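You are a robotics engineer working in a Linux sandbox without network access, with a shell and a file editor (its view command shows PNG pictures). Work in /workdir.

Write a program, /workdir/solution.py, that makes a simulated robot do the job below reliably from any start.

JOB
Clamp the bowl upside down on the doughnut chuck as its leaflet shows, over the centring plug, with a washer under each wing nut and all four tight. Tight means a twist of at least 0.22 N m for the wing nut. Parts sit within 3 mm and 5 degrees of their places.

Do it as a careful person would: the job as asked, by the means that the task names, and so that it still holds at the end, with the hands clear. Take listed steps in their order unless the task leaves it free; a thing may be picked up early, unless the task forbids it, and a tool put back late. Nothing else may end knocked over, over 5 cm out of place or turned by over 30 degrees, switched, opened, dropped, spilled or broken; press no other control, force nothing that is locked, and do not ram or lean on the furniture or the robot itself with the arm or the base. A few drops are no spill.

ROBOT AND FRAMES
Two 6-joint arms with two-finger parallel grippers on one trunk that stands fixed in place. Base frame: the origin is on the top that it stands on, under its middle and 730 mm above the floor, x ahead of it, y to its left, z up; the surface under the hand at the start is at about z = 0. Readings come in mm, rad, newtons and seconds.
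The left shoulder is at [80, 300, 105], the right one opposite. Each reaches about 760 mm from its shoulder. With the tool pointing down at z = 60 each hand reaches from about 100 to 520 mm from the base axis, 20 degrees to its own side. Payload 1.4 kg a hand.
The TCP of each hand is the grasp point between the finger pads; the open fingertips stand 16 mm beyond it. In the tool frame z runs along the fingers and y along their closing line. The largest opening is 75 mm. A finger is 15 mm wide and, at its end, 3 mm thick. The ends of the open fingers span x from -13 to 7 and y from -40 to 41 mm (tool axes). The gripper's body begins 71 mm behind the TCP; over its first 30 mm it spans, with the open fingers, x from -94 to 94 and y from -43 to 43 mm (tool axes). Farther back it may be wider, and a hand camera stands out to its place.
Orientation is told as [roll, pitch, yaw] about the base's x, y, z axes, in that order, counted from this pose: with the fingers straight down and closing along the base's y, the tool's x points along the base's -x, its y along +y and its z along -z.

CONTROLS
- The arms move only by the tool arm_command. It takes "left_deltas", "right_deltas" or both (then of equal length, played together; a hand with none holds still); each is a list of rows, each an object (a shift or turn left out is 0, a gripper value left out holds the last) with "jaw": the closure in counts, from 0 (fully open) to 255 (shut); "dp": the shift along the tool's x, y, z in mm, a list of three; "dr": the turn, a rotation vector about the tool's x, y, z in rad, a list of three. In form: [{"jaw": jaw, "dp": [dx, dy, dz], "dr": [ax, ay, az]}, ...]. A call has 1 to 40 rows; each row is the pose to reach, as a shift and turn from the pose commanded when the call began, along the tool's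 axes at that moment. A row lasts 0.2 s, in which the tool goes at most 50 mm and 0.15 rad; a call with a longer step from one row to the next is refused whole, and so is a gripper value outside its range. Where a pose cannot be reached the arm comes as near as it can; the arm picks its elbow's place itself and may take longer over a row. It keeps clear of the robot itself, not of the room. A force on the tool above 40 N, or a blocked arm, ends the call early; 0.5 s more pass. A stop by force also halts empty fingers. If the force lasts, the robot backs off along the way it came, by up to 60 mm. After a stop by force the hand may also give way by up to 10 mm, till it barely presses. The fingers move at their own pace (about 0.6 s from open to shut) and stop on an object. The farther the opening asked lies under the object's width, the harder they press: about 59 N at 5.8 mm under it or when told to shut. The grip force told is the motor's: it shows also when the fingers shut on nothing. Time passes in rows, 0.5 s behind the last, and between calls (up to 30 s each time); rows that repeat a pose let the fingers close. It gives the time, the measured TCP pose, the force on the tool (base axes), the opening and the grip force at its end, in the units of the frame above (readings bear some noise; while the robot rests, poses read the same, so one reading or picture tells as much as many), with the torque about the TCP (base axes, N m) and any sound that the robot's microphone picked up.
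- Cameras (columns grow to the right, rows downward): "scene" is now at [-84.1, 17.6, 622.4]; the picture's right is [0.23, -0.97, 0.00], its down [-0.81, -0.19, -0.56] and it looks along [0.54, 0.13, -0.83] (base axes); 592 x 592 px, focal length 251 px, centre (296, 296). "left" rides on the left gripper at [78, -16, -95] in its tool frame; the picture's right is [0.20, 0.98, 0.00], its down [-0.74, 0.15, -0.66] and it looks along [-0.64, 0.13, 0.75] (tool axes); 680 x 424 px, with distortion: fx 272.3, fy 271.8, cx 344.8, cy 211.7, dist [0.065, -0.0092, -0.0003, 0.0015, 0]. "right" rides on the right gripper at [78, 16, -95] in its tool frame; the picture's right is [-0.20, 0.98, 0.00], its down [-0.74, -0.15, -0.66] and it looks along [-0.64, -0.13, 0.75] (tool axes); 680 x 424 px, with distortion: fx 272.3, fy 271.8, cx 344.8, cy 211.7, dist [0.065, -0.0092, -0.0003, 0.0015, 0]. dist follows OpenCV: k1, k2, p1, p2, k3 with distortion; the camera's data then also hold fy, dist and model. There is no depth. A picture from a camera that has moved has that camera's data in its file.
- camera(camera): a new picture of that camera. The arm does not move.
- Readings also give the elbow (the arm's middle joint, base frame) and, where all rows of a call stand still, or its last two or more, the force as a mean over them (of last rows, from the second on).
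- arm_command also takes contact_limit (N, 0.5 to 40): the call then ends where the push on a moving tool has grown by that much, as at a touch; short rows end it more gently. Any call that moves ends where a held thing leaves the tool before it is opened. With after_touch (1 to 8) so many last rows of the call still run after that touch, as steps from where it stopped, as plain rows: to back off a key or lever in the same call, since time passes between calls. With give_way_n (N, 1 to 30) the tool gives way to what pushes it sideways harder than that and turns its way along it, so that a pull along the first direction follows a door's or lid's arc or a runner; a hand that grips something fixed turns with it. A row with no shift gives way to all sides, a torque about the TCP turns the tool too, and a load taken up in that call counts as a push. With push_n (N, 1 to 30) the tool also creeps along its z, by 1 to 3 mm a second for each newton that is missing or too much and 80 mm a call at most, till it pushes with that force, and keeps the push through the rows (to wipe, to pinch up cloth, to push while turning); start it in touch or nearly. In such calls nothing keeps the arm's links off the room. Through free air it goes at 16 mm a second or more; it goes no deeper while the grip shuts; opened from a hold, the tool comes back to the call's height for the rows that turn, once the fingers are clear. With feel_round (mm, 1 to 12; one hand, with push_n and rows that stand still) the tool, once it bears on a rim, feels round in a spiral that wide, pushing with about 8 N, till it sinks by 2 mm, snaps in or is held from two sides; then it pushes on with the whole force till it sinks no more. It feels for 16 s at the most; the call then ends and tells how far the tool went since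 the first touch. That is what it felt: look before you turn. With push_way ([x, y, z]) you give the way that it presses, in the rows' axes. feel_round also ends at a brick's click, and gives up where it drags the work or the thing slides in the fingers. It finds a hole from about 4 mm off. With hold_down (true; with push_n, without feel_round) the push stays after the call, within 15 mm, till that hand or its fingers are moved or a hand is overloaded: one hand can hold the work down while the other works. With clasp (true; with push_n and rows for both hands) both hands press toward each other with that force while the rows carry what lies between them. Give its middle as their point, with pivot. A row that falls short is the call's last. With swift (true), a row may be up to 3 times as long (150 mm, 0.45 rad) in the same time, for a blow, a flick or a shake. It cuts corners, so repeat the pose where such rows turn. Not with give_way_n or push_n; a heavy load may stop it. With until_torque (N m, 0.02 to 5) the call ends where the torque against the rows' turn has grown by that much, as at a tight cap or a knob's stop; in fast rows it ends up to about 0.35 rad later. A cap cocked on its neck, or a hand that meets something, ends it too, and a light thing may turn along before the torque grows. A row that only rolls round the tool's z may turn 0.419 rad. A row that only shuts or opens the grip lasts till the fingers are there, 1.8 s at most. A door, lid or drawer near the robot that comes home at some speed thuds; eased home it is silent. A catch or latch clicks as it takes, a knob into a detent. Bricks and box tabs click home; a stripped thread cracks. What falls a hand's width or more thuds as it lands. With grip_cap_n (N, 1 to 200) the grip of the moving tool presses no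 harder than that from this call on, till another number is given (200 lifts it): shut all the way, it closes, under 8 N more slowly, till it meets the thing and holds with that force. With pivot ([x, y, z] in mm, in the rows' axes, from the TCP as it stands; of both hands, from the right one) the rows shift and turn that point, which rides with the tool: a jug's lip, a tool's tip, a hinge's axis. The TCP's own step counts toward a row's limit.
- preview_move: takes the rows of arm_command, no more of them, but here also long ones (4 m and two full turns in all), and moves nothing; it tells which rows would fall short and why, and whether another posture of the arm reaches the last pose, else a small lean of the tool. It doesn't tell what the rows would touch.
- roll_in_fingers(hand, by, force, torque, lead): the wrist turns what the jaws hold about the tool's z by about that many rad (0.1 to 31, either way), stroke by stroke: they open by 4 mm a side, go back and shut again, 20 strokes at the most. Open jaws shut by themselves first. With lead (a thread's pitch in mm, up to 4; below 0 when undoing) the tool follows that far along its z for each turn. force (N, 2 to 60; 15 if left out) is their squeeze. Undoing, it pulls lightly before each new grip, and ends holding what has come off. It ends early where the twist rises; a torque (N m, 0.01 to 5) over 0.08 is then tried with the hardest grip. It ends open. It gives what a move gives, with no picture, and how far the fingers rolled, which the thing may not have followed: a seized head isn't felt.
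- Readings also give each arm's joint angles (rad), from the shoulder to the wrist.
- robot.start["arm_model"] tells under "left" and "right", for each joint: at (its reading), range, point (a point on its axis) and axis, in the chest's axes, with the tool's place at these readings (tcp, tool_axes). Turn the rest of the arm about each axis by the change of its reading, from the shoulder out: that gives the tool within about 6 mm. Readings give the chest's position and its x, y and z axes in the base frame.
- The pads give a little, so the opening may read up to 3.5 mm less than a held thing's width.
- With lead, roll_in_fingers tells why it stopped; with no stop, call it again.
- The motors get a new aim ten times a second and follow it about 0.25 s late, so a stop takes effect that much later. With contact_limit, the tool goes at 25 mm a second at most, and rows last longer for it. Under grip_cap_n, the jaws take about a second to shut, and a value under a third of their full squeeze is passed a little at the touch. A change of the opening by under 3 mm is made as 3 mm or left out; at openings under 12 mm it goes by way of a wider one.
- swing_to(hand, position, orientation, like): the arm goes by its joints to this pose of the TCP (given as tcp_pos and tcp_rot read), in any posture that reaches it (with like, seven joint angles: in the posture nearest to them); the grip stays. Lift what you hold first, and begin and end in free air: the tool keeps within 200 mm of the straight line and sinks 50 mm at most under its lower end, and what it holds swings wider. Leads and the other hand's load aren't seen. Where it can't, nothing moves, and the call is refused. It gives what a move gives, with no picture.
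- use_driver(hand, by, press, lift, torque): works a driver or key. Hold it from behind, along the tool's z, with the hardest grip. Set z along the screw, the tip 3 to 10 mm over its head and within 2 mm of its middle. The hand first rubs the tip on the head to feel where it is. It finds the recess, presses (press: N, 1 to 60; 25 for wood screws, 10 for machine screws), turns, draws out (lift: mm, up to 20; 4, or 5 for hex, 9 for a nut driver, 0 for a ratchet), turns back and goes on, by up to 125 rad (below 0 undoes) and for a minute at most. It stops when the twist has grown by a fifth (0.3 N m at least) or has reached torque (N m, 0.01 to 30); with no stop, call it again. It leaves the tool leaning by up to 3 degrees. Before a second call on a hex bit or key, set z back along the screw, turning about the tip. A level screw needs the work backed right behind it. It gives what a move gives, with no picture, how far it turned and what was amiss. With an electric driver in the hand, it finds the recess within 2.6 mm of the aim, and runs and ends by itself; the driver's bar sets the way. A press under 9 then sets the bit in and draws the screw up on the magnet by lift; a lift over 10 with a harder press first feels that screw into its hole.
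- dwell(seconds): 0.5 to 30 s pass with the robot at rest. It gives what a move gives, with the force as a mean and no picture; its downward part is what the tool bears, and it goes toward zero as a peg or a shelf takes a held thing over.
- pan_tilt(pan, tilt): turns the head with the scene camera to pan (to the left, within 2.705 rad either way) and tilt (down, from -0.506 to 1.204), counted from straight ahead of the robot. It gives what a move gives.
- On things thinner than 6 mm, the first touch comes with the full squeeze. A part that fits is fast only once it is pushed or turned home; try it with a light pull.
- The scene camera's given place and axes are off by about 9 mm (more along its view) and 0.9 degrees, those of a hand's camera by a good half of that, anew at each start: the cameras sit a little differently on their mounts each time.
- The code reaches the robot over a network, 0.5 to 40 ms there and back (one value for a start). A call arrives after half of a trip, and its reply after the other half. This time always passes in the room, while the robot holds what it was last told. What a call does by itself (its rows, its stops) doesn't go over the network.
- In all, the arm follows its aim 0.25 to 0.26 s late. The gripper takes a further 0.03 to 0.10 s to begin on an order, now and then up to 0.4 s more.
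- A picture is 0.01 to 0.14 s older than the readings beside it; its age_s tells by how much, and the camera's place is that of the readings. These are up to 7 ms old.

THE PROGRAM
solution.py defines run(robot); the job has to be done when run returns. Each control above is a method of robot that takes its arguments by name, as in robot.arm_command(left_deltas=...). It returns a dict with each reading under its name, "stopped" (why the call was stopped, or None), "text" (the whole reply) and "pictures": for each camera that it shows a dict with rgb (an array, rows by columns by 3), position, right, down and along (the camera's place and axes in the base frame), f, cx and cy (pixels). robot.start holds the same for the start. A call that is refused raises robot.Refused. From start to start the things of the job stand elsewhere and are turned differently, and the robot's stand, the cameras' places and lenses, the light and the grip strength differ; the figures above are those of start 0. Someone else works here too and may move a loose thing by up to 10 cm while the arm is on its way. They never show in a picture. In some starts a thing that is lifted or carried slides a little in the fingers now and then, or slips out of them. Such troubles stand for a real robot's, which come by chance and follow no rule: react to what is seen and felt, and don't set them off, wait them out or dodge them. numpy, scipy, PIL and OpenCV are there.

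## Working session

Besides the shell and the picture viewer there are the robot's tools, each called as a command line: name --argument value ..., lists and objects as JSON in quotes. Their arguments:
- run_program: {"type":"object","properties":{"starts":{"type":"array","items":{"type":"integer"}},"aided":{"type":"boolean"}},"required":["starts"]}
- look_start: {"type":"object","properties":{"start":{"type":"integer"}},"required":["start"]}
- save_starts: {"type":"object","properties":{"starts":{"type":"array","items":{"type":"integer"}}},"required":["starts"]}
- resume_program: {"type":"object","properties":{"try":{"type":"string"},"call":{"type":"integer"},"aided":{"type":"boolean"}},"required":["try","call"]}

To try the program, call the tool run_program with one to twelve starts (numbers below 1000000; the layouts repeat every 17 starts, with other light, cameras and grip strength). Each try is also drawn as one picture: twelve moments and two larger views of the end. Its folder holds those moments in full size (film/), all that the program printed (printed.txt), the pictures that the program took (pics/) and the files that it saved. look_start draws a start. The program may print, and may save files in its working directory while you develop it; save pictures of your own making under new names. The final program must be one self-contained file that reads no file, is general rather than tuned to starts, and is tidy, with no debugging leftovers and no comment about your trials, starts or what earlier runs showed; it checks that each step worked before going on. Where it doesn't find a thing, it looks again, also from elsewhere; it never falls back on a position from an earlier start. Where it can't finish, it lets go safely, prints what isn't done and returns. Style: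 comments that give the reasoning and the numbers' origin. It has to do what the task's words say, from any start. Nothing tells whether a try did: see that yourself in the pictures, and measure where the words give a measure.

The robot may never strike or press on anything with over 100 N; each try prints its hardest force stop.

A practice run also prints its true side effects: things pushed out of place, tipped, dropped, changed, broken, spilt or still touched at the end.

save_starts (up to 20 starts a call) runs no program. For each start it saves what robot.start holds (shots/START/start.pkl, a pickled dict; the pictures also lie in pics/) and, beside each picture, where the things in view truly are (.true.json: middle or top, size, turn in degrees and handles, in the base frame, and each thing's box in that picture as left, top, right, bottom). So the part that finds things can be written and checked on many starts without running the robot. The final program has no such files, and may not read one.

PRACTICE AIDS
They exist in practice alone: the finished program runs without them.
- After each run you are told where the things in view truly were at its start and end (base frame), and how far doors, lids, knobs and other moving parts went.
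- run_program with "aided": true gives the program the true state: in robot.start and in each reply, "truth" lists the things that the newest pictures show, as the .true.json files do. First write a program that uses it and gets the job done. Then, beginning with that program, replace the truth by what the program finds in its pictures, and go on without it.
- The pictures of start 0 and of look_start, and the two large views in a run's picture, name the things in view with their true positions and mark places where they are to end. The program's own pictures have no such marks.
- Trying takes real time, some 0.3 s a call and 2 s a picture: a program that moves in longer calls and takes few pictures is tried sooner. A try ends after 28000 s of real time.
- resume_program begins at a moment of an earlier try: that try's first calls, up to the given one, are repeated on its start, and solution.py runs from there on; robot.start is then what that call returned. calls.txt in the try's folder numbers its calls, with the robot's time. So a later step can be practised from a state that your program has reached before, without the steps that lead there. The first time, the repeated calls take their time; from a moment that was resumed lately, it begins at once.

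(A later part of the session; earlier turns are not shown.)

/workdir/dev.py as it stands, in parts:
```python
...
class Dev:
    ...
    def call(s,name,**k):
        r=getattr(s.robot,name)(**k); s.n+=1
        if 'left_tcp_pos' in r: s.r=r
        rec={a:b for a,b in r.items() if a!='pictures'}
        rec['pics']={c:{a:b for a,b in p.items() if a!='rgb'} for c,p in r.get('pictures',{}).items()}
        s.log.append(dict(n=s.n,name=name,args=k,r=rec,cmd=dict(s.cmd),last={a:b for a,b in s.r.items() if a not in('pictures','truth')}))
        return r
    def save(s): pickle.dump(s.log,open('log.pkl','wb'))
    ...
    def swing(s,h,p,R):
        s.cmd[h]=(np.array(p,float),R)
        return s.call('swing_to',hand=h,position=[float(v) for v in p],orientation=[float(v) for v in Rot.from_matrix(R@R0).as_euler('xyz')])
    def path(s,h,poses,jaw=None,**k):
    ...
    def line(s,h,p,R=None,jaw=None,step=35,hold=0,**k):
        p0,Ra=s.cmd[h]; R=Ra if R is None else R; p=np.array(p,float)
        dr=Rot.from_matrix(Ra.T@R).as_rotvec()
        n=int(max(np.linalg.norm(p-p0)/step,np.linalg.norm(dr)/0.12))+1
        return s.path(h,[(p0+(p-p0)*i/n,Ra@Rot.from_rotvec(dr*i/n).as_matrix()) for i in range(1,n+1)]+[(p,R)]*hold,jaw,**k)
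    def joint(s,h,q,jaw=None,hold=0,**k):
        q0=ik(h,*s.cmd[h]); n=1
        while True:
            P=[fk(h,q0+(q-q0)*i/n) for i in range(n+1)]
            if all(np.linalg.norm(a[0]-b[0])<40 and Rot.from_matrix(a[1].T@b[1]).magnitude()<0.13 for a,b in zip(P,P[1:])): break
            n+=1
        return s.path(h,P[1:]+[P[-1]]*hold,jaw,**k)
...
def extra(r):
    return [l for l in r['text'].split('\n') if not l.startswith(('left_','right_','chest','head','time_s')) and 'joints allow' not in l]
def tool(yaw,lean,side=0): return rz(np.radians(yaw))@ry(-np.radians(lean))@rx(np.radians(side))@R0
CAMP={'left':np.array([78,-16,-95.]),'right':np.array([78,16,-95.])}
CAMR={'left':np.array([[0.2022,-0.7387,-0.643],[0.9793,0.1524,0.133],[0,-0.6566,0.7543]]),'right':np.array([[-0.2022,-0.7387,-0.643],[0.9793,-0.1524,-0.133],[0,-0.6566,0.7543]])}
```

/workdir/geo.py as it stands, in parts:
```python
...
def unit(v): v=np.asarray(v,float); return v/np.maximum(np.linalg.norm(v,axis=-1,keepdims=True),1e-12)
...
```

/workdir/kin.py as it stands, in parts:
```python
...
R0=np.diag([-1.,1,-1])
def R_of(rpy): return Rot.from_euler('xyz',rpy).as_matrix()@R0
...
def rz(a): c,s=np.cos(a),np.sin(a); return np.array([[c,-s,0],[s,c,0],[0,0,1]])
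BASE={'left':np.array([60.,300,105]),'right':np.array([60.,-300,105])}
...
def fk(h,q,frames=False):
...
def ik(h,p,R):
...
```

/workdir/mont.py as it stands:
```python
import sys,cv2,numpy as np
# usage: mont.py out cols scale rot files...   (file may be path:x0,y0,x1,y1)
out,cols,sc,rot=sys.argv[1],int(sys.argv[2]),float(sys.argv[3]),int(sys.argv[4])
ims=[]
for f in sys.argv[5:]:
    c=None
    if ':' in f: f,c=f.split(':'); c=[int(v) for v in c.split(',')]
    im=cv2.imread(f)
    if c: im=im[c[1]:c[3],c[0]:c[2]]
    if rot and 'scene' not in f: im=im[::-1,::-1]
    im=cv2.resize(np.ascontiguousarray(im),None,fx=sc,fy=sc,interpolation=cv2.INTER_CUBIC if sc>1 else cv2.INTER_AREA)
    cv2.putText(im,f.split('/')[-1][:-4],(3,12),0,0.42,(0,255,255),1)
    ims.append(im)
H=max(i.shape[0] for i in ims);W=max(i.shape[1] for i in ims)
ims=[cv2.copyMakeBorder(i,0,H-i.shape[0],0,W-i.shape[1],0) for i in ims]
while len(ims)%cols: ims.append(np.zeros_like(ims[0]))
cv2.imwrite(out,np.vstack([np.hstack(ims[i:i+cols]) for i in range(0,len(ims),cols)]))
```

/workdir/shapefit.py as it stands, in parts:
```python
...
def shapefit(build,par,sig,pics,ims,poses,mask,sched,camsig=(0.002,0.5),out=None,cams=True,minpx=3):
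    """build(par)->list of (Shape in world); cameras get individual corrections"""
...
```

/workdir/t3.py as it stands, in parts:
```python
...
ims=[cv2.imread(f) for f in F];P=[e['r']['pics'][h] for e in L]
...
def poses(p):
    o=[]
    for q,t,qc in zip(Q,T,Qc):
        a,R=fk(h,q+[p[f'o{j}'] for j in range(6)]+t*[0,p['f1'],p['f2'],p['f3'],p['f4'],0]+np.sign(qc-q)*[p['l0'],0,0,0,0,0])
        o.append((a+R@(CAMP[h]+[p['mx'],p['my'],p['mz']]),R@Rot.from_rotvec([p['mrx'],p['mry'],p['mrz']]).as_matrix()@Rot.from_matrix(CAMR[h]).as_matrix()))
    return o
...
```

View /workdir/view/a.png

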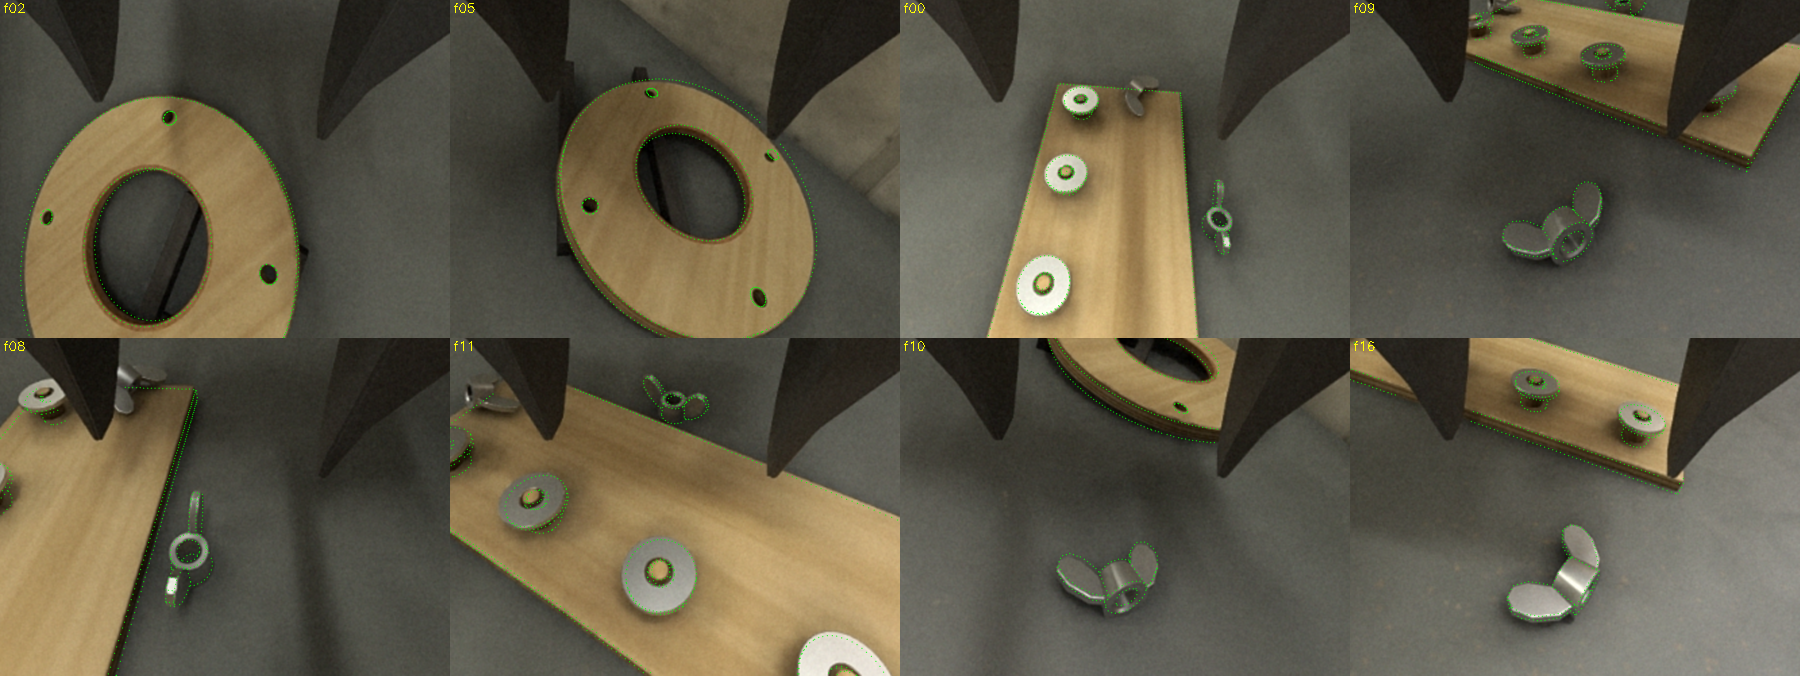

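```bash
cd /workdir; cat > t4.py <<'EOF'
from t3 import *
par.update(pickle.load(open('/tmp/par.pkl','rb')));N=29
par['bth']=8.
par,cams=shapefit(build,par,sig,P[:N],ims[:N],poses,lambda i:m,[6,5,4,3,2.5,2,2,2],camsig=(0.001,0.3),out='f',minpx=2.)
pickle.dump((par,cams),open('runs/005_start3/shape.pkl','wb'))
B=poses(par)
print(np.array([np.r_[a[0]-b[0],np.degrees(Rot.from_matrix(a[1]@b[1].T).as_rotvec())] for a,b in zip(cams,B)]).std(0))
EOF
time python3 t4.py; python3 mont.py view/a.png 4 0.9 1 view/f02.png:900,50,1400,450 view/f05.png:700,150,1200,550 view/f09.png:800,100,1300,500 view/f08.png:800,100,1300,500 view/f11.png:800,100,1300,500 view/f10.png:800,100,1300,500 view/f16.png:800,100,1300,500 view/f22.png:800,100,1300,500
```

```text
[-0.61  0.07 -0.09  0.3   0.59 -0.45 -0.26 -0.28 -0.44  0.41  1.45  0.36  0.09 -0.72 -0.76  0.08  0.26  0.45 -0.09  0.1   0.4  -0.94 -0.38  0.17 -0.43  0.34 -0.35 -0.48]
6 med 1.226; 5 med 0.691; 4 med 0.539; 3 med 0.468; 2.5 med 0.425; 2 med 0.379; 2 med 0.368; 2 med 0.348; 
 o0=-0.008(0.00) o1=-0.006(0.00) o2=0.002(0.00) o3=-0.016(0.00) o4=0.012(0.00) o5=-0.021(0.01) mx=-2.536(0.14) my=0.073(0.81) mz=2.794(0.29) mrx=0.000(0.00) mry=0.001(0.00) mrz=0.001(0.01) f1=0.000(0.00) f2=0.001(0.00) f3=0.010(0.00) f4=0.012(0.00) l0=-0.002(0.00) bx=331.782(0.16) by=235.635(0.24) byaw=-1.661(0.00) bth=6.618(0.04) woff=24.017(0.02) wz=19.208(0.04) wt=0.541(0.03) wR=11.887(0.01) wr=4.634(0.01) pegr=3.003(0.02) pegz=20.996(0.05) shr=5.270(0.02) wsp=56.171(0.03) rin=44.260(0.05) rhole=4.234(0.03) rR=80.312(0.08) rth=8.131(0.04) bL=110.285(0.06) bW=45.982(0.03) rx=604.198(0.23) ry=259.838(0.48) rz=16.319(0.11) rout=95.262(0.07) ryaw=-1.837(0.00) rtx=0.117(0.00) rty=0.016(0.00) nb=8.022(0.03) nt=6.630(0.02) nh=9.621(0.04) ni=4.421(0.02) ww=1.337(0.02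) wx0=7.554(0.06) wz0=1.652(0.07) wx1=11.749(0.19) wz1=3.332(0.13) wx2=16.433(0.18) wz2=7.812(0.22) wx3=18.477(0.10) wz3=11.697(0.27) wx4=19.098(0.05) wz4=15.058(0.16) wx5=17.856(0.06) wz5=18.160(0.08) wx6=14.137(0.08) wz6=19.087(0.06) wx7=10.192(0.13) wz7=16.066(0.16) wx8=6.408(0.04) wz8=9.749(0.09) n0x=394.966(0.17) n0y=244.559(0.29) n0z=9.322(0.06) n0yaw=-1.702(0.00) n1x=216.908(0.19) n1y=177.515(0.17) n1z=6.198(0.05) n1yaw=2.716(0.02) n1t=1.674(0.00) n1r=-0.026(0.02) n2x=503.505(0.27) n2y=79.893(0.40) n2z=4.882(0.10) n2yaw=-3.060(0.02) n2t=1.659(0.00) n2r=-0.013(0.02)
[0.45 0.3  0.39 0.07 0.1  0.1 ]
real	0m23.969s
user	0m35.800s
sys	0m0.820s
```

View /workdir/view/a.png

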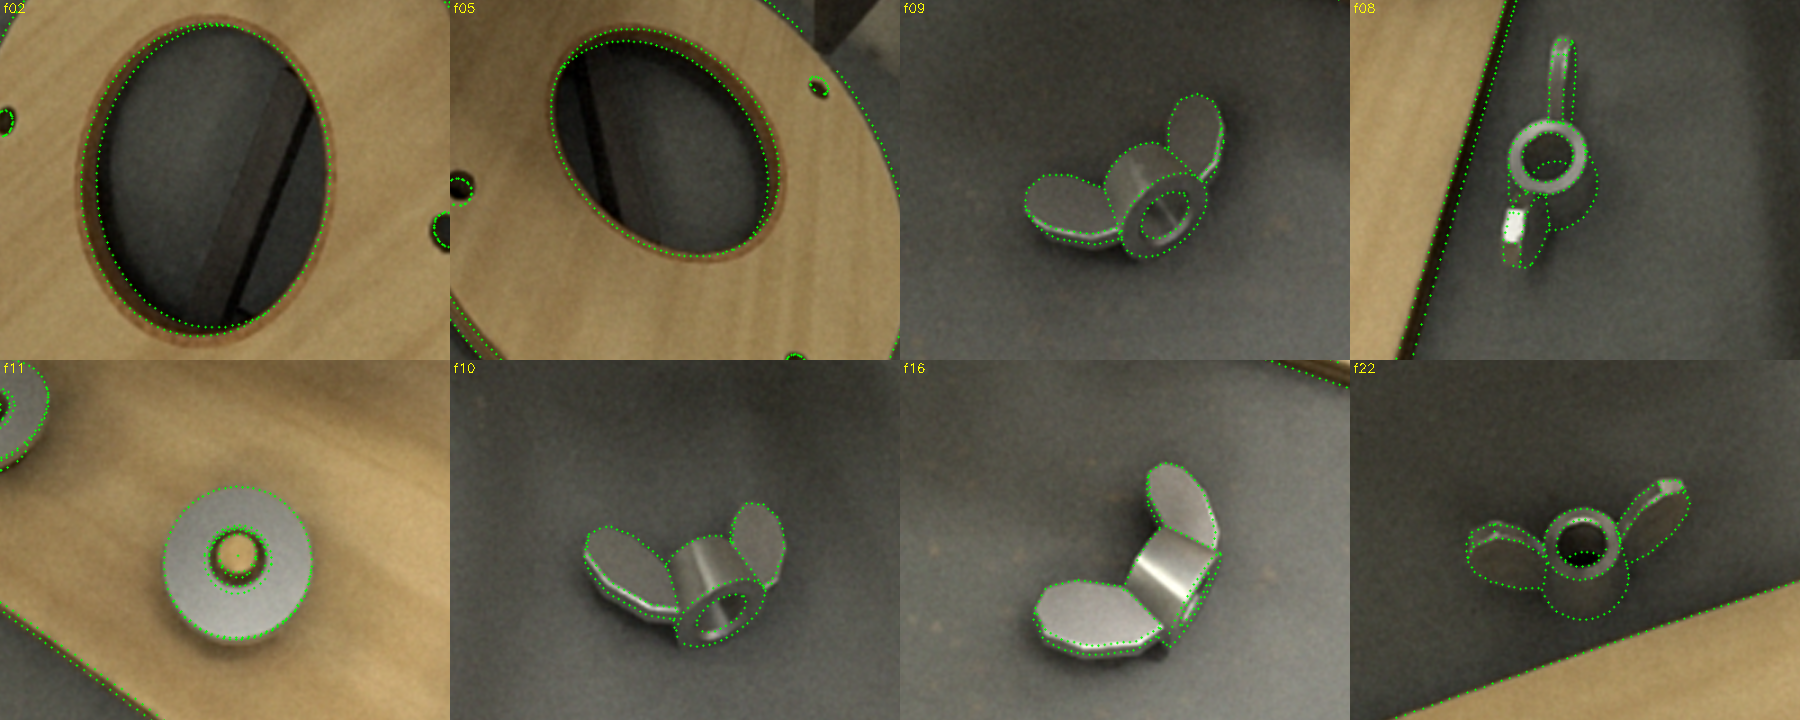

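```bash
cd /workdir
cat > t5.py <<'EOF'
from shapefit import *
from dev import CAMP,CAMR
from scipy.optimize import least_squares
def tau(h,q):
    p,R,P,A=fk(h,q,True)
    ms=[(1.2,(P[1]+P[2])/2,1),(1.0,(P[2]+P[3])/2,2),(0.4,(P[3]+P[4])/2,3),(0.35,P[4]+R[:,2]*15,4),(0.7,p+R@[-40,0,-90],5)]
    return np.array([sum(A[j]@np.cross(c-P[j],[0,0,-9.81e-3*m]) for m,c,l in ms if l>=j) for j in range(6)])
def tool_true(h,x,q,lag=0): return fk(h,q+x[:6]+tau(h,q)*np.r_[0,x[12:16],0]+np.clip(lag/0.003,-1,1)*np.r_[x[16],0,0,0,0,0])
def cam_true(h,x,q,lag=0):
    a,R=tool_true(h,x,q,lag);return a+R@(CAMP[h]+x[6:9]),R@Rot.from_rotvec(x[9:12]).as_matrix()@Rot.from_matrix(CAMR[h]).as_matrix()
def qread(h,r): return ik(h,np.array(r[h+'_tcp_pos']),R_of(r[h+'_tcp_rot']))
if __name__=='__main__':
  cal={}
  for h,run in (('right','runs/004_start3'),('left','runs/005_start3')):
    par,cams=pickle.load(open(f'{run}/shape.pkl','rb'))
    L=[e for e in pickle.load(open(f'{run}/log.pkl','rb')) if e['name']=='camera' and e['args']['camera']==h][:len(cams)]
    if h=='right':
        a=np.array([par['px'],par['py'],par['pz']]);b=np.array([par['bx'],par['by'],par['pz']]);A=np.array([198,-36,0]);B=np.array([306,-425,0])
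        G=rz(np.arctan2(*(B-A)[1::-1])-np.arctan2(*(b-a)[1::-1]));s=0.996
        f=lambda P:(A+B)/2+s*G@(P-(a+b)/2)
        cams=[(f(C),G@R) for C,R in cams];print('chuck',f(np.array([par['cx'],par['cy'],par['ctop']])),np.degrees(par['cyaw']+np.arctan2(G[1,0],G[0,0])),f(a),f(b))
    Q=[qread(h,e['last']) for e in L];lag=[ik(h,*e['cmd'][h])-q for e,q in zip(L,Q)]
    sig=np.r_[[.04]*6,[3]*3,[.006]*3,.001,.001,.01,.01,.003,[2,2,.5,.003,.003,.005]]
    def res(x):
        o=[];G=Rot.from_rotvec(x[20:23]).as_matrix();c0=np.array([350,-100,0])
        for q,l,(C,R) in zip(Q,lag,cams):
            c,r=cam_true(h,x,q,l);o.append(np.r_[c-(c0+G@(C-c0)+x[17:20]),Rot.from_matrix(r@(G@R).T).as_rotvec()*250]/0.5)
        return np.r_[np.concatenate(o),x/sig]
    r=least_squares(res,np.zeros(23),x_scale=sig);x=r.x;cal[h]=x
    print(h,np.degrees(x[:6]),x[6:9],np.degrees(x[9:17]),x[17:20],np.degrees(x[20:]),r.fun[:-23].reshape(-1,6).std(0)*.5)
  pickle.dump(cal,open('cal3.pkl','wb'))
EOF
python3 t5.py; P=runs/005_start3/pics; python3 - <<'EOF'
import cv2,numpy as np
P='/workdir/runs/005_start3/pics/'
def g(f,box,sc):
    im=cv2.imread(P+f)[box[1]:box[3],box[0]:box[2]];im=(255*(im/255.)**0.55).astype(np.uint8)
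    im=cv2.resize(im,None,fx=sc,fy=sc,interpolation=cv2.INTER_CUBIC)
    return im
a=np.hstack([g('078_right.png',(60,130,680,424),1.5),g('080_right.png',(60,130,680,424),1.5)])
b=np.hstack([g('090_left.png',(290,150,476,360),5),g('094_left.png',(240,150,426,360),5)])
cv2.imwrite('/workdir/view/a.png',np.vstack([a,b[:800]]))
EOF
```

```text
chuck [ 355.09 -135.51   46.67] 45.008800750126994 [198.06 -36.21   0.  ] [ 305.94 -424.79    0.  ]
right [ 0.13 -0.33  0.28 -1.31  0.84  4.43] [-3.69  1.19  2.81] [-0.69  0.12 -0.15  0.05 -0.02  0.5   0.94 -0.09] [3.65 0.61 0.05] [0.16 0.28 0.2 ] [0.4  0.35 0.24 0.28 0.28 0.45]
left [-0.41 -0.21  0.36 -0.85  0.57 -1.17] [-2.51  0.09  2.88] [ 0.02  0.04  0.03  0.02  0.02  0.55  0.74 -0.13] [ 0.07 -0.29  0.13] [-0.09  0.12  0.03] [0.43 0.3  0.37 0.26 0.42 0.39]
```

View /workdir/view/a.png

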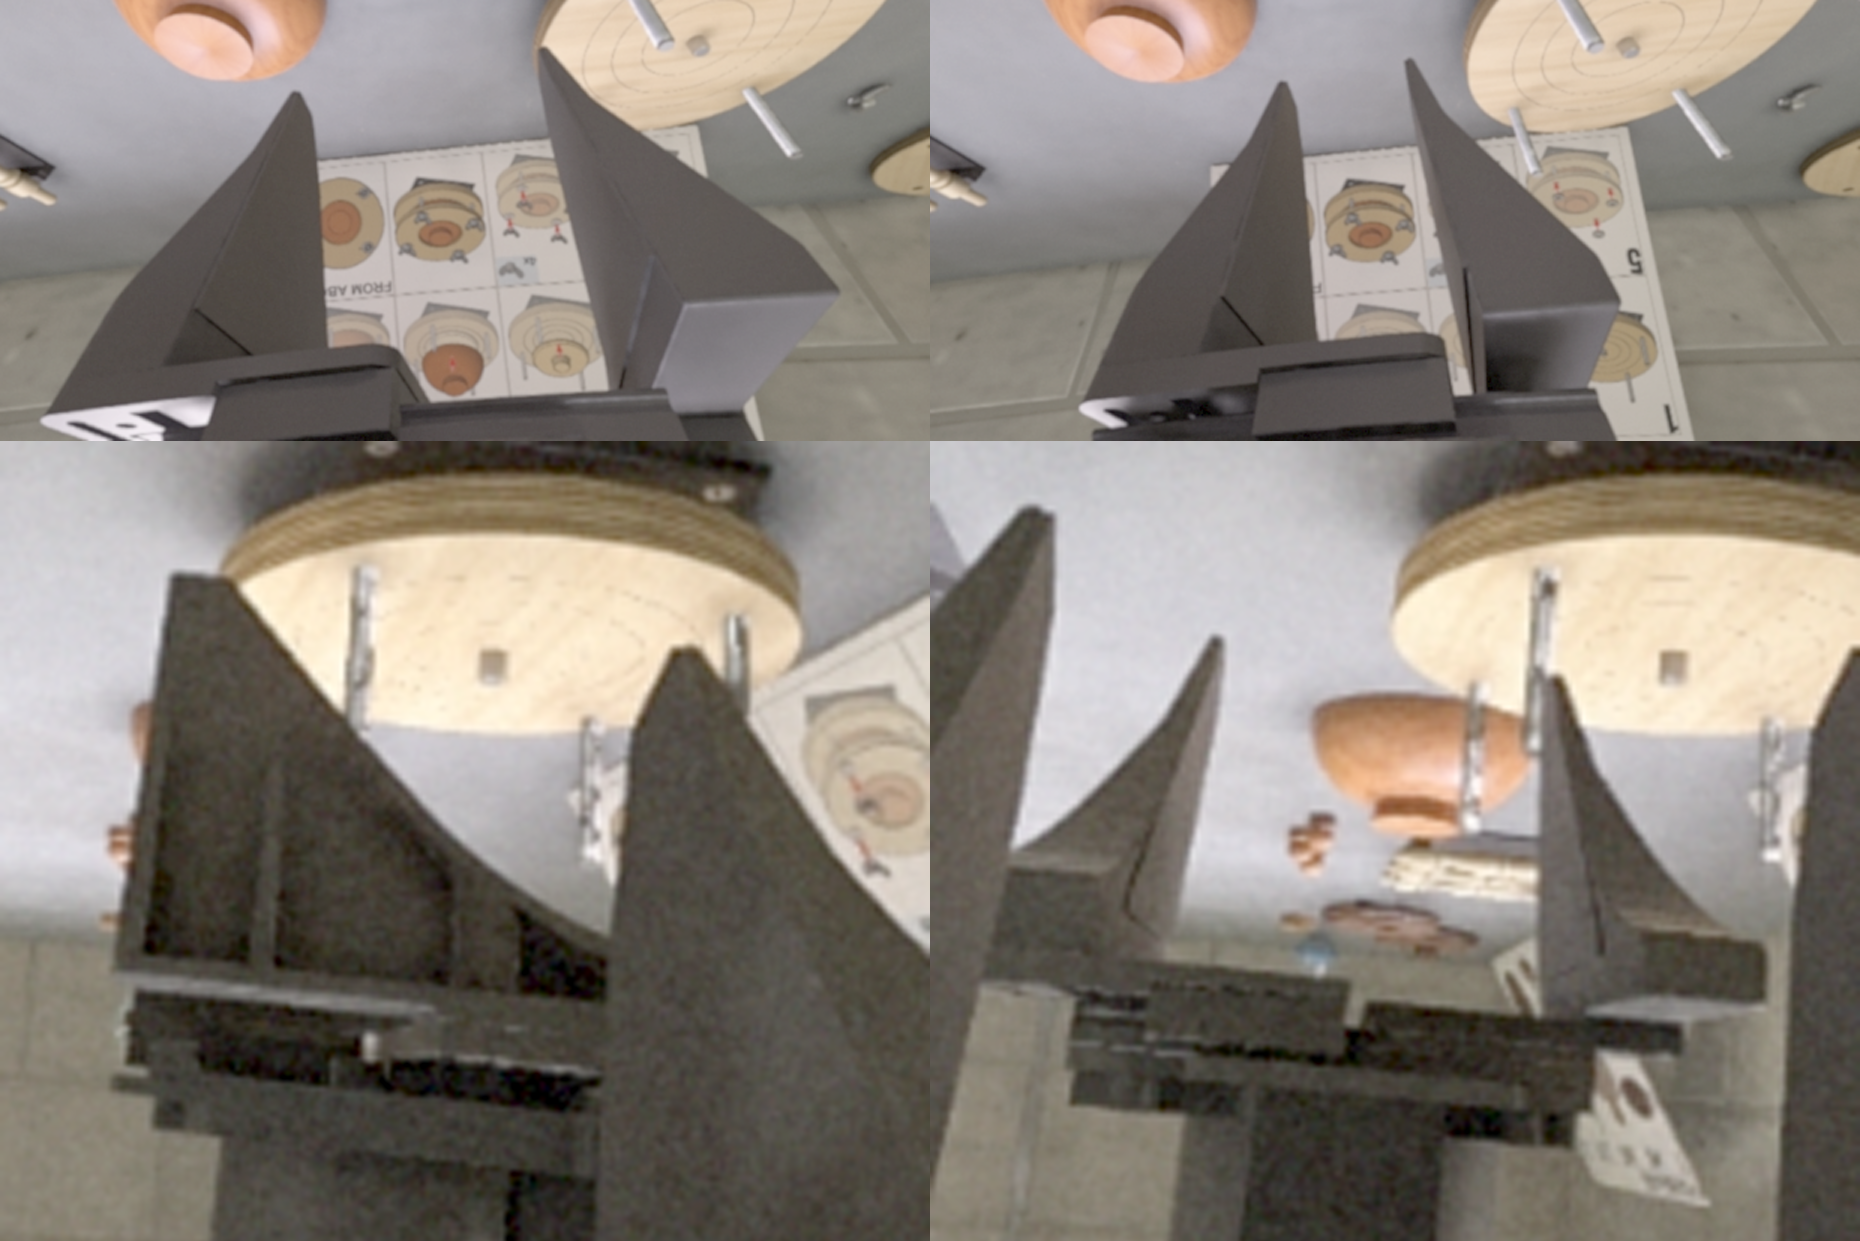

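```bash
cd /workdir; cat > t6.py <<'EOF'
from t5 import *
cal=pickle.load(open('cal3.pkl','rb'))
L=[e for e in pickle.load(open('runs/005_start3/log.pkl','rb')) if e['name']=='camera']
Lr=[e for e in L if e['args']['camera']=='right'];Ll=[e for e in L if e['args']['camera']=='left']
print([e['last']['right_gripper_width'] for e in Lr])
x=cal['right'];C=CAMP['right']+x[6:9];R=Rot.from_rotvec(x[9:12]).as_matrix()@Rot.from_matrix(CAMR['right']).as_matrix()
def rays(pic,C,R,uv):
    p=dict(pic);p['right'],p['down'],p['along']=R.T;return unit(ray(p,uv))
pic=Lr[0]['r']['pics']['right'];W=[e['last']['right_gripper_width'] for e in Lr]
for s,a,b in [(-1,(258,191.3),(295.3,184.7)),(1,(421.3,162),(379.3,169.3)),(1,(618.7,324.7),(520,332)),(1,(595.3,294),(508.7,306.7)),(1,(517.3,333.3),(431.3,340)),(-1,(138.7,330),(200,318.7)),(-1,(88,406.7),(159.3,398))]:
    A=np.zeros((3,3));B=np.zeros(3)
    for uv,w in ((a,W[0]),(b,W[1])):
        r=rays(pic,C,R,uv)[0];M=np.eye(3)-np.outer(r,r);A+=M;B+=M@(C-[0,s*w/2,0])
    r=rays(pic,C,R,a)[0]
    print(s,np.linalg.solve(A,B),'on z=16:',C+r*(16-C[2])/r[2])
def plane(e,uv,ax,val):
    c,r=cam_true('left',cal['left'],qread('left',e['last']));p,T=tool_true('right',cal['right'],qread('right',e['last']));p=p-cal['right'][17:20]
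    d=rays(e['r']['pics']['left'],c,r,uv)@T;o=(c-p)@T
    return o+d*((val-o[ax])/d[:,ax:ax+1])
uv=(np.array([(172,575),(228,577),(360,745),(450,850),(530,912),(605,940),(115,968),(130,995),(112,1085),(155,1128),(220,1135)])-[0,441]+.5)/5-.5+[290,150]
print(plane(Ll[-3],uv,1,38))
uv=(np.array([(1215,636),(1185,715),(1110,800),(1020,850),(985,985),(1555,677),(1600,785),(1680,900),(1762,945),(1762,1000),(1072,1015),(1680,1025),(1072,1100),(1590,1135)])-[930,441]+.5)/5-.5+[240,150]
print(np.c_[plane(Ll[-1],uv,0,0),plane(Ll[-1],uv,0,-85)])
EOF
python3 t6.py; P=runs/005_start3/pics; python3 - <<'EOF'
import cv2,numpy as np
ims=[]
for f,b in (('runs/005_start3/pics/095_scene.png',(260,60,520,260)),('runs/005_start3/pics/092_left.png',(170,200,430,400)),('runs/005_start3/pics/095_scene.png',(60,100,320,300))):
    im=cv2.imread('/workdir/'+f)[b[1]:b[3],b[0]:b[2]];im=(255*(im/255.)**0.55).astype(np.uint8);ims.append(cv2.resize(im,None,fx=2.4,fy=2.4,interpolation=cv2.INTER_CUBIC))
cv2.imwrite('/workdir/view/a.png',np.hstack(ims))
EOF
```

```text
[75.0, 37.0, 0.0]
-1 [ 4.18 -1.75 16.36] on z=16: [  4.38 -39.08  16.  ]
1 [ 4.37  2.01 16.32] on z=16: [ 4.49 39.45 16.  ]
1 [  5.54  25.27 -62.19] on z=16: [-173.1   181.21   16.  ]
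1 [  4.79  26.04 -55.13] on z=16: [-125.02  150.48   16.  ]
1 [  4.5    5.98 -62.07] on z=16: [-176.34  111.58   16.  ]
-1 [  7.52 -20.36 -51.06] on z=16: [-103.16 -181.62   16.  ]
-1 [  4.57 -24.83 -68.62] on z=16: [-245.32 -347.38   16.  ]
[[  6.22  38.    17.47]
 [ -4.49  38.    18.39]
 [-32.72  38.   -11.95]
 [-51.04  38.   -30.04]
 [-66.51  38.   -39.9 ]
 [-80.52  38.   -43.51]
 [  7.59  38.   -57.95]
 [  4.35  38.   -62.39]
 [  5.51  38.   -78.05]
 [ -2.81  38.   -84.49]
 [-14.17  38.   -84.57]]
[[  0.    39.56  18.27 -85.    28.63  -8.29]
 [  0.    43.85  -1.14 -85.    31.71 -22.26]
 [  0.    57.54 -22.31 -85.    41.56 -37.49]
 [  0.    75.   -35.32 -85.    54.12 -46.85]
 [  0.    77.45 -64.75 -85.    55.89 -68.03]
 [  0.   -39.72  17.28 -85.   -28.42  -9.01]
 [  0.   -51.92  -7.41 -85.   -37.2  -26.77]
 [  0.   -71.74 -32.07 -85.   -51.47 -44.51]
 [  0.   -90.8  -40.35 -85.   -65.18 -50.47]
 [  0.   -91.17 -52.54 -85.   -65.45 -59.25]
 [  0.    58.53 -69.43 -85.    42.28 -71.4 ]
 [  0.   -73.01 -59.75 -85.   -52.37 -64.43]
 [  0.    55.79 -86.75 -85.    40.3  -83.86]
 [  0.   -54.43 -84.78 -85.   -39.01 -82.45]]
```

View /workdir/view/a.png

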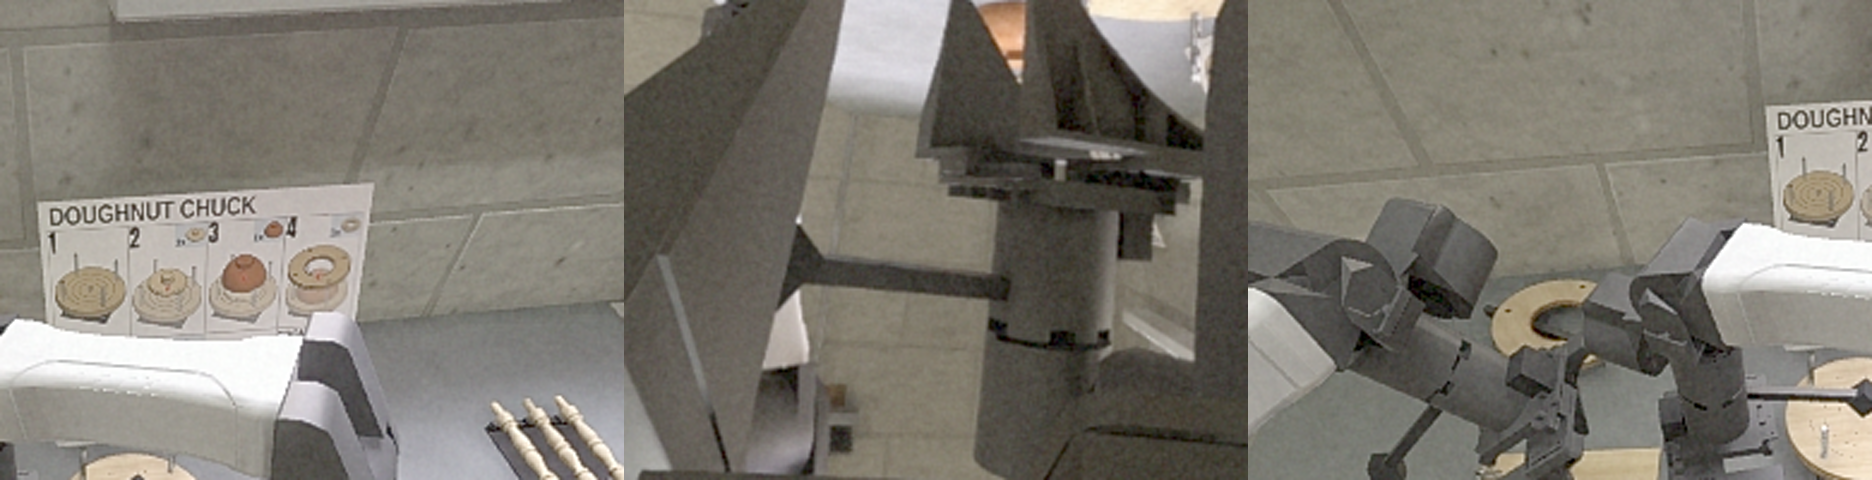

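```bash
cd /workdir
python3 -c "
from t5 import *
np.set_printoptions(precision=1,suppress=True,linewidth=250)
L=pickle.load(open('runs/004_start3/log.pkl','rb'))
h='right'
for j in range(6):
  E=L[81+32*j:81+32*(j+1)]
  q=np.array([qread(h,e['last']) for e in E]);qc=np.array([ik(h,*e['cmd'][h]) for e in E])
  print(j,'lag',((qc-q)[:,j]*1000));print('  std of other joints steps',np.diff(q,axis=0).std(0)*1000)
E=[e for e in L[:81] if e['name']=='dwell']
for a,e in zip(E[:16],E[1:]):
  print((np.sign(ik(h,*e['cmd'][h])-ik(h,*a['cmd'][h]))).astype(int),(ik(h,*e['cmd'][h])-qread(h,e['last']))*1000,(ik(h,*e['cmd'][h])-qread(h,L[e['n']-2]['last']))*1000)
"
```

```text
0 lag [-2.8 -0.1  2.   2.2  3.7  2.3  2.1  1.5 -0.5 -5.1 -7.5 -8.6 -3.2 -4.3 -1.3 -7.2 -2.9  1.4  0.6  4.7 -0.1 -6.4 -7.3 -4.2 -4.2 -0.3  1.4 -0.3  1.9 -0.4  0.3  4.7]
  std of other joints steps [5.3 0.8 1.1 1.1 1.5 2.5]
1 lag [  1.8   5.3   7.1   5.1   3.4   1.   -1.8   2.9  -1.8  -4.6  -9.6 -14.4  -9.7  -8.3  -8.5  -6.7  -9.9 -14.9  -9.3 -14.4  -8.7 -13.7 -16.8 -10.4  -7.3  -2.6   0.3   5.3   4.2  -1.9   3.4   0.1]
  std of other joints steps [1.8 5.8 0.9 1.4 0.8 1.3]
2 lag [  6.7   5.2   9.5   4.4   8.8   3.1   6.2   6.4   1.6  -3.4  -4.8  -3.7  -8.2 -13.4 -11.8  -7.6  -9.5  -8.9 -12.   -4.4  -5.8  -6.6  -5.2   2.9   6.6  10.8  12.    8.    6.5   9.3   9.1   6.7]
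  std of other joints steps [2.2 1.2 6.1 1.2 1.3 1.4]
3 lag [  5.2   3.1   3.5   7.9   7.6   5.3   2.9   5.4  -4.5 -10.7 -10.9 -11.2 -10.7 -10.4 -10.6  -4.   -9.   -9.7  -6.9  -1.7  -7.5  -4.9  -3.2 -12.5  -2.8   1.8  10.9   8.5   5.3   3.8  10.7   3.3]
  std of other joints steps [ 1.7  1.6  1.3 10.1  1.4  1. ]
4 lag [  4.7  10.4   6.5  16.   11.8   7.7  18.    8.5  -1.5  -6.3  -8.6  -2.4  -5.5  -7.9  -5.9  -0.9 -10.   -7.4  -4.6  -8.4  -6.2 -10.9 -10.8  -5.2   3.6   4.2  11.3   7.3  13.2   8.4   2.2   8.1]
  std of other joints steps [ 2.2  1.1  0.8  0.7 10.6  2.4]
5 lag [ -1.5   3.5  10.9  11.8   8.9   9.2   5.1  15.6   6.   -2.2 -10.4  -7.5  -3.1  -8.9  -6.4  -5.   -4.7 -10.4 -10.2 -10.4 -10.9  -7.1  -3.8  -6.7   3.4  12.1   8.4   2.2  12.2  11.7   9.3   6.8]
  std of other joints steps [1.9 0.7 0.6 0.8 1.8 9.8]
[ 1 -1  1 -1  1  1] [  0.3 -10.5  12.5  -8.4  -2.1   5.9] [  0.3 -10.5  12.5  -8.4  -2.1   5.9]
[-1  1 -1  1  1  1] [ -7.1   6.6 -11.   12.1   8.3  11.4] [ -8.7   9.6 -14.9  13.2   8.2  13. ]
[ 1 -1  1 -1 -1 -1] [ 3.3 -1.7  5.3  3.6 -8.9 -7. ] [ 2.9 -2.1  5.6  3.5 -8.9 -6.6]
[-1  1 -1 -1  1  1] [ -7.    1.7 -13.3  -0.9   5.   10.2] [ -7.    1.7 -13.3  -0.9   5.   10.2]
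[-1  1 -1  1  1 -1] [ -1.9   4.8 -11.8   9.2   4.   -6.1] [ -3.5   4.7 -11.5   8.9   4.5  -8.6]
[ 1 -1  1 -1 -1  1] [ 1.4 -5.9  7.9 -8.4 -0.3  7.2] [ 0.6 -5.8  7.8 -8.4 -0.1  8. ]
[-1  1 -1  1  1  1] [-7.8  4.9 -4.2  7.5  7.3 11.8] [-7.9  3.2 -3.1  5.9  6.9 10.6]
[ 1  1 -1  1  1 -1] [ 2.  -0.9 11.2 -6.9  5.1 -2.9] [ 3.5  0.1 10.1 -7.4  5.1 -4.5]
[ 1 -1 -1 -1 -1 -1] [  2.1  -4.6 -11.5  -6.1  -4.8  -3.8] [  2.1  -4.6 -11.5  -6.1  -4.8  -3.8]
[ 1 -1  1  1 -1 -1] [  6.4  -5.7   4.3  12.7  -9.4 -13.4] [  7.2  -5.9   4.9  12.5  -9.4 -14.2]
[-1 -1  1 -1  1  1] [  0.1 -11.   16.   -2.8   5.7   4.7] [ -0.4 -10.8  15.8  -2.2   6.3   4.5]
[ 1  1 -1  1 -1  1] [ 6.3 10.9 -9.6 -2.1 -7.4  1.2] [ 6.8 10.8 -9.9 -1.8 -7.5  0.8]
[ 1 -1  1 -1 -1 -1] [  4.7  -8.9   8.4  -7.4  -3.4 -11.6] [  4.4  -9.2   9.1  -7.8  -3.3 -11.3]
[ 1  1 -1  1 -1 -1] [  5.3   9.6  -4.1  -0.7  -7.2 -10.9] [  6.6   9.5  -6.2  -0.1  -8.5 -12.1]
[-1 -1  1  1 -1 -1] [-7.1 -6.9  9.7  0.2 -6.1 -2. ] [-6.9 -6.8 10.   0.9 -8.9 -1.8]
[-1  1 -1  1  1  1] [-0.2  6.  -8.3  3.4  3.   4.3] [-0.3  6.5 -9.2  3.8  3.   4.4]
```

```bash
cd /workdir; cat > exp.py <<'EOF'
from dev import *
from t5 import tool_true,cam_true,qread,tau
np.set_printoptions(precision=2,suppress=True,linewidth=170)
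CAL=pickle.load(open('/workdir/cal3.pkl','rb'))
BAND=np.array([4,7,8,6,6,8])*1e-3
def jaw(w): return int(np.clip(round(255*(1-w/75)),0,255))
class Exp(Dev):
    def __init__(s,robot,resume=None):
        Dev.__init__(s,robot); s.lag={h:np.zeros(6) for h in BASE}
        if resume: s.cmd=dict(pickle.load(open(f'/workdir/runs/{resume[0]}/log.pkl','rb'))[resume[1]-1]['cmd'])
    def qr(s,h): return qread(h,s.r)
    def true(s,h):
        q=s.qr(h);p,R=tool_true(h,CAL[h],q,ik(h,*s.cmd[h])-q);return p-CAL[h][17:20],R
    def qfor(s,h,p,R):
        qt=ik(h,np.array(p)+CAL[h][17:20],R);x=CAL[h]
        return qt-x[:6]-tau(h,qt)*np.r_[0,x[12:16],0]
    def go(s,h,p,R,straight=True,step=30,**k):
        q=s.qfor(h,p,R);d=q-s.qr(h);qc=q+BAND*np.clip(d/0.01,-1,1)
        if straight: return s.line(h,*fk(h,qc),step=step,**k)
        return s.joint(h,qc,**k)
    def settle(s,h,p,R,tol=0.5,n=8,v=True):
        qt=s.qfor(h,p,R);pt=fk(h,qt)[0];hist=[]
        for i in range(n+1):
            q=s.qr(h);e=qt-q;err=np.linalg.norm(fk(h,q)[0]-pt);hist.append(err)
            if err<tol or i==n: break
            lag=ik(h,*s.cmd[h])-q;sg=np.sign(e)
            lever=np.array([350,400,300,240,170,50]);need=np.abs(e)*lever>tol*0.5
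            new=np.where(need,e*0.8+sg*np.maximum(lag*sg,0.5*BAND),lag*0.7)
            s.joint(h,q+new)
        if v: print('settle',np.array(hist))
    def grip(s,h,w,cap=None,hold=3):
        k={'grip_cap_n':cap} if cap else {}
        r=s.line(h,s.cmd[h][0],jaw=jaw(w),hold=hold,**k);print('grip',w,r[h+'_gripper_width'],r[h+'_finger_force'],extra(r))
    def st(s,h,tag=''):
        p,R=s.true(h);print(s.n,tag,p,np.degrees(Rot.from_matrix(R@R0).as_euler('xyz')),'F',s.r[h+'_wrist_force'],'M',s.r[h+'_moment'],'w',s.r[h+'_gripper_width'],extra(s.r))
    def nuts(s,r=None):
        r=r or s.r
        print('   ',[(t['centre'],t['yaw'],t['tilt']) for t in r.get('truth',[]) if t['name']=='wing nut' and t['centre'][1]<60])
EOF
cat > solution.py <<'EOF'
import sys; sys.path.insert(0,'/workdir')
from exp import *
def run(robot):
    d=Exp(robot)
    d.swing('right',[300,-330,160],tool(0,15)); d.swing('left',[380,290,130],tool(0,15))
    h='left'; R=tool(-7,0); z=9+16.3
    d.go(h,[394,245,60],R,jaw=jaw(52)); d.settle(h,[394,245,45],R); d.pic(h)
    d.go(h,[394,245,z],R); d.settle(h,[394,245,z],R); d.pic(h); d.grip(h,0,cap=20,hold=6); d.st(h)
    d.go(h,[394,245,80],R); d.pic(h)
    R=tool(-20,0); d.go(h,[310,30,60],R); d.go(h,[310,30,z+1],R); d.settle(h,[310,30,z],R); d.grip(h,52); d.go(h,[310,30,90],R); d.nuts(d.call('camera',camera=h))
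    d.go(h,[300,280,130],tool(0,10))
    h='right'; d.go(h,[280,-100,160],tool(10,5),jaw=jaw(52)); d.go(h,[310,30,150],R); d.go(h,[310,30,50],R); d.settle(h,[310,30,45],R); d.pic(h)
    d.go(h,[310,30,z],R); d.settle(h,[310,30,z],R); d.pic(h); d.grip(h,0,cap=20,hold=6); d.st(h)
    d.go(h,[310,30,145],R); d.pic(h)
    S=np.array([355.1-56.57,-135.5+56.57,102]); R=tool(43+90,0)
    d.go(h,S+[0,0,z+12],R); d.settle(h,S+[0,0,z+8],R); d.pic(h); d.go(h,S+[0,0,z+2],R); d.settle(h,S+[0,0,z+2],R); d.nuts(d.call('camera',camera=h)); d.st(h)
    d.save()
EOF
```

```text
(no output)
```

run_program --starts '[3]' --aided true

```text
start 3: the program ran to its end; ended at 82 s after 79 calls; force stops 1, the hardest at 40 N; side effects: none; picture: runs/006_start3/film.png
truly, at the start (base frame, mm): centring plug middle [198.0, -36.0, 13.0], turned -139.0 degrees; turned bowl middle [306.0, -425.0, 28.0], turned -10.0 degrees; plywood clamp ring middle [603.0, 261.0, 17.0], turned -151.0 degrees; steel washer middle [314.0, 321.0, 19.0], turned -95.0 degrees; steel washer middle [310.0, 265.0, 19.0], turned -95.0 degrees; steel washer middle [305.0, 210.0, 19.0], turned -95.0 degrees; steel washer middle [300.0, 154.0, 19.0], turned -95.0 degrees; wing nut middle [217.0, 177.0, 6.0], turned 155.0 degrees; wing nut middle [503.0, 81.0, 6.0], turned -175.0 degrees; wing nut middle [356.0, 335.0, 14.0], turned 65.0 degrees; wing nut middle [394.0, 245.0, 10.0], turned -97.0 degrees; long peg board middle [331.0, 235.0, 11.0], turned -95.0 degrees; chuck leaflet middle [608.0, -266.0, 133.0], turned -91.0 degrees; ring rest middle [584.0, 328.0, 8.0], turned -121.0 degrees; turned spindle middle [413.0, -700.0, 21.0], turned -90.0 degrees; acorn finial middle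 [267.0, -686.0, 13.0], turned -90.0 degrees
truly, at the end (base frame, mm): centring plug middle [198.0, -36.0, 13.0], turned -139.0 degrees; turned bowl middle [306.0, -425.0, 28.0], turned -10.0 degrees; plywood clamp ring middle [603.0, 261.0, 17.0], turned -151.0 degrees; steel washer middle [314.0, 321.0, 19.0], turned -95.0 degrees; steel washer middle [310.0, 265.0, 19.0], turned -95.0 degrees; steel washer middle [305.0, 210.0, 19.0], turned -95.0 degrees; steel washer middle [300.0, 154.0, 19.0], turned -95.0 degrees; wing nut middle [217.0, 177.0, 6.0], turned 155.0 degrees; wing nut middle [503.0, 81.0, 6.0], turned -175.0 degrees; wing nut middle [356.0, 335.0, 14.0], turned 65.0 degrees; wing nut middle [309.0, 36.0, 10.0], turned -105.0 degrees; long peg board middle [331.0, 235.0, 11.0], turned -95.0 degrees; ring rest middle [584.0, 328.0, 8.0], turned -121.0 degrees; chuck leaflet middle [608.0, -266.0, 133.0], turned -91.0 degrees
settle [18.34  2.17  1.8   1.79  1.42  1.57  1.47  2.41  1.41]
settle [0.99 1.58 0.74 0.42]
grip 0 37.8 17.6 []
18  [396.13 244.87  25.3 ] [ 0.04 -0.38 -6.94] F [-1.1, -0.7, 0.5] M [0.0, 0.0, 0.01] w 37.8 []
settle [1.21 1.06 1.18 0.94 0.92 1.63 1.14 1.07 1.49]
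grip 52 51.9 0.1 []
    [([308.0, 30.0, 10.0], -110.0, 0)]
!! None ['right hand out of reach, approached as far as the arm can: row 3 (row 3: joint 4 at its end (1 is at the shoulder); short by 6.0 mm and 0.017 rad)']
settle [58.33 28.2  13.34 11.64  3.36 12.66 41.8  18.4  18.63]
!! stopped in row 5 (right hand): the force on the tool passed its limit at 40 N (the readings are from after the stop); the commanded pose is now the measured one ['stops so far: 1, the hardest at 40 N', 'stopped in row 5 (right hand): the force on the tool passed its limit at 40 N (the readings are from after the stop); the commanded pose is now the measured one']
settle [ 35.91  30.03  22.06  21.79 109.96  37.12  15.02  22.94  87.15]
grip 0 0.0 2.5 ['stops so far: 1, the hardest at 40 N']
57  [313.52  20.03 112.94] [ 17.16  -4.54 -17.79] F [1.9, 2.6, 1.7] M [-0.03, -0.02, 0.01] w 0.0 ['stops so far: 1, the hardest at 40 N']
settle [78.13 23.14 36.41 62.66 16.68 38.37 59.4  18.04 37.43]
settle [71.57 20.42 36.64 59.76 17.49 39.27 59.13 18.82 39.4 ]
    [([309.0, 36.0, 10.0], -105.0, 0)]
79  [337.96 -83.04 130.57] [  0.14   0.68 145.96] F [-4.5, -2.9, -2.9] M [0.02, -0.02, -0.05] w 0.0 ['stops so far: 1, the hardest at 40 N']
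```

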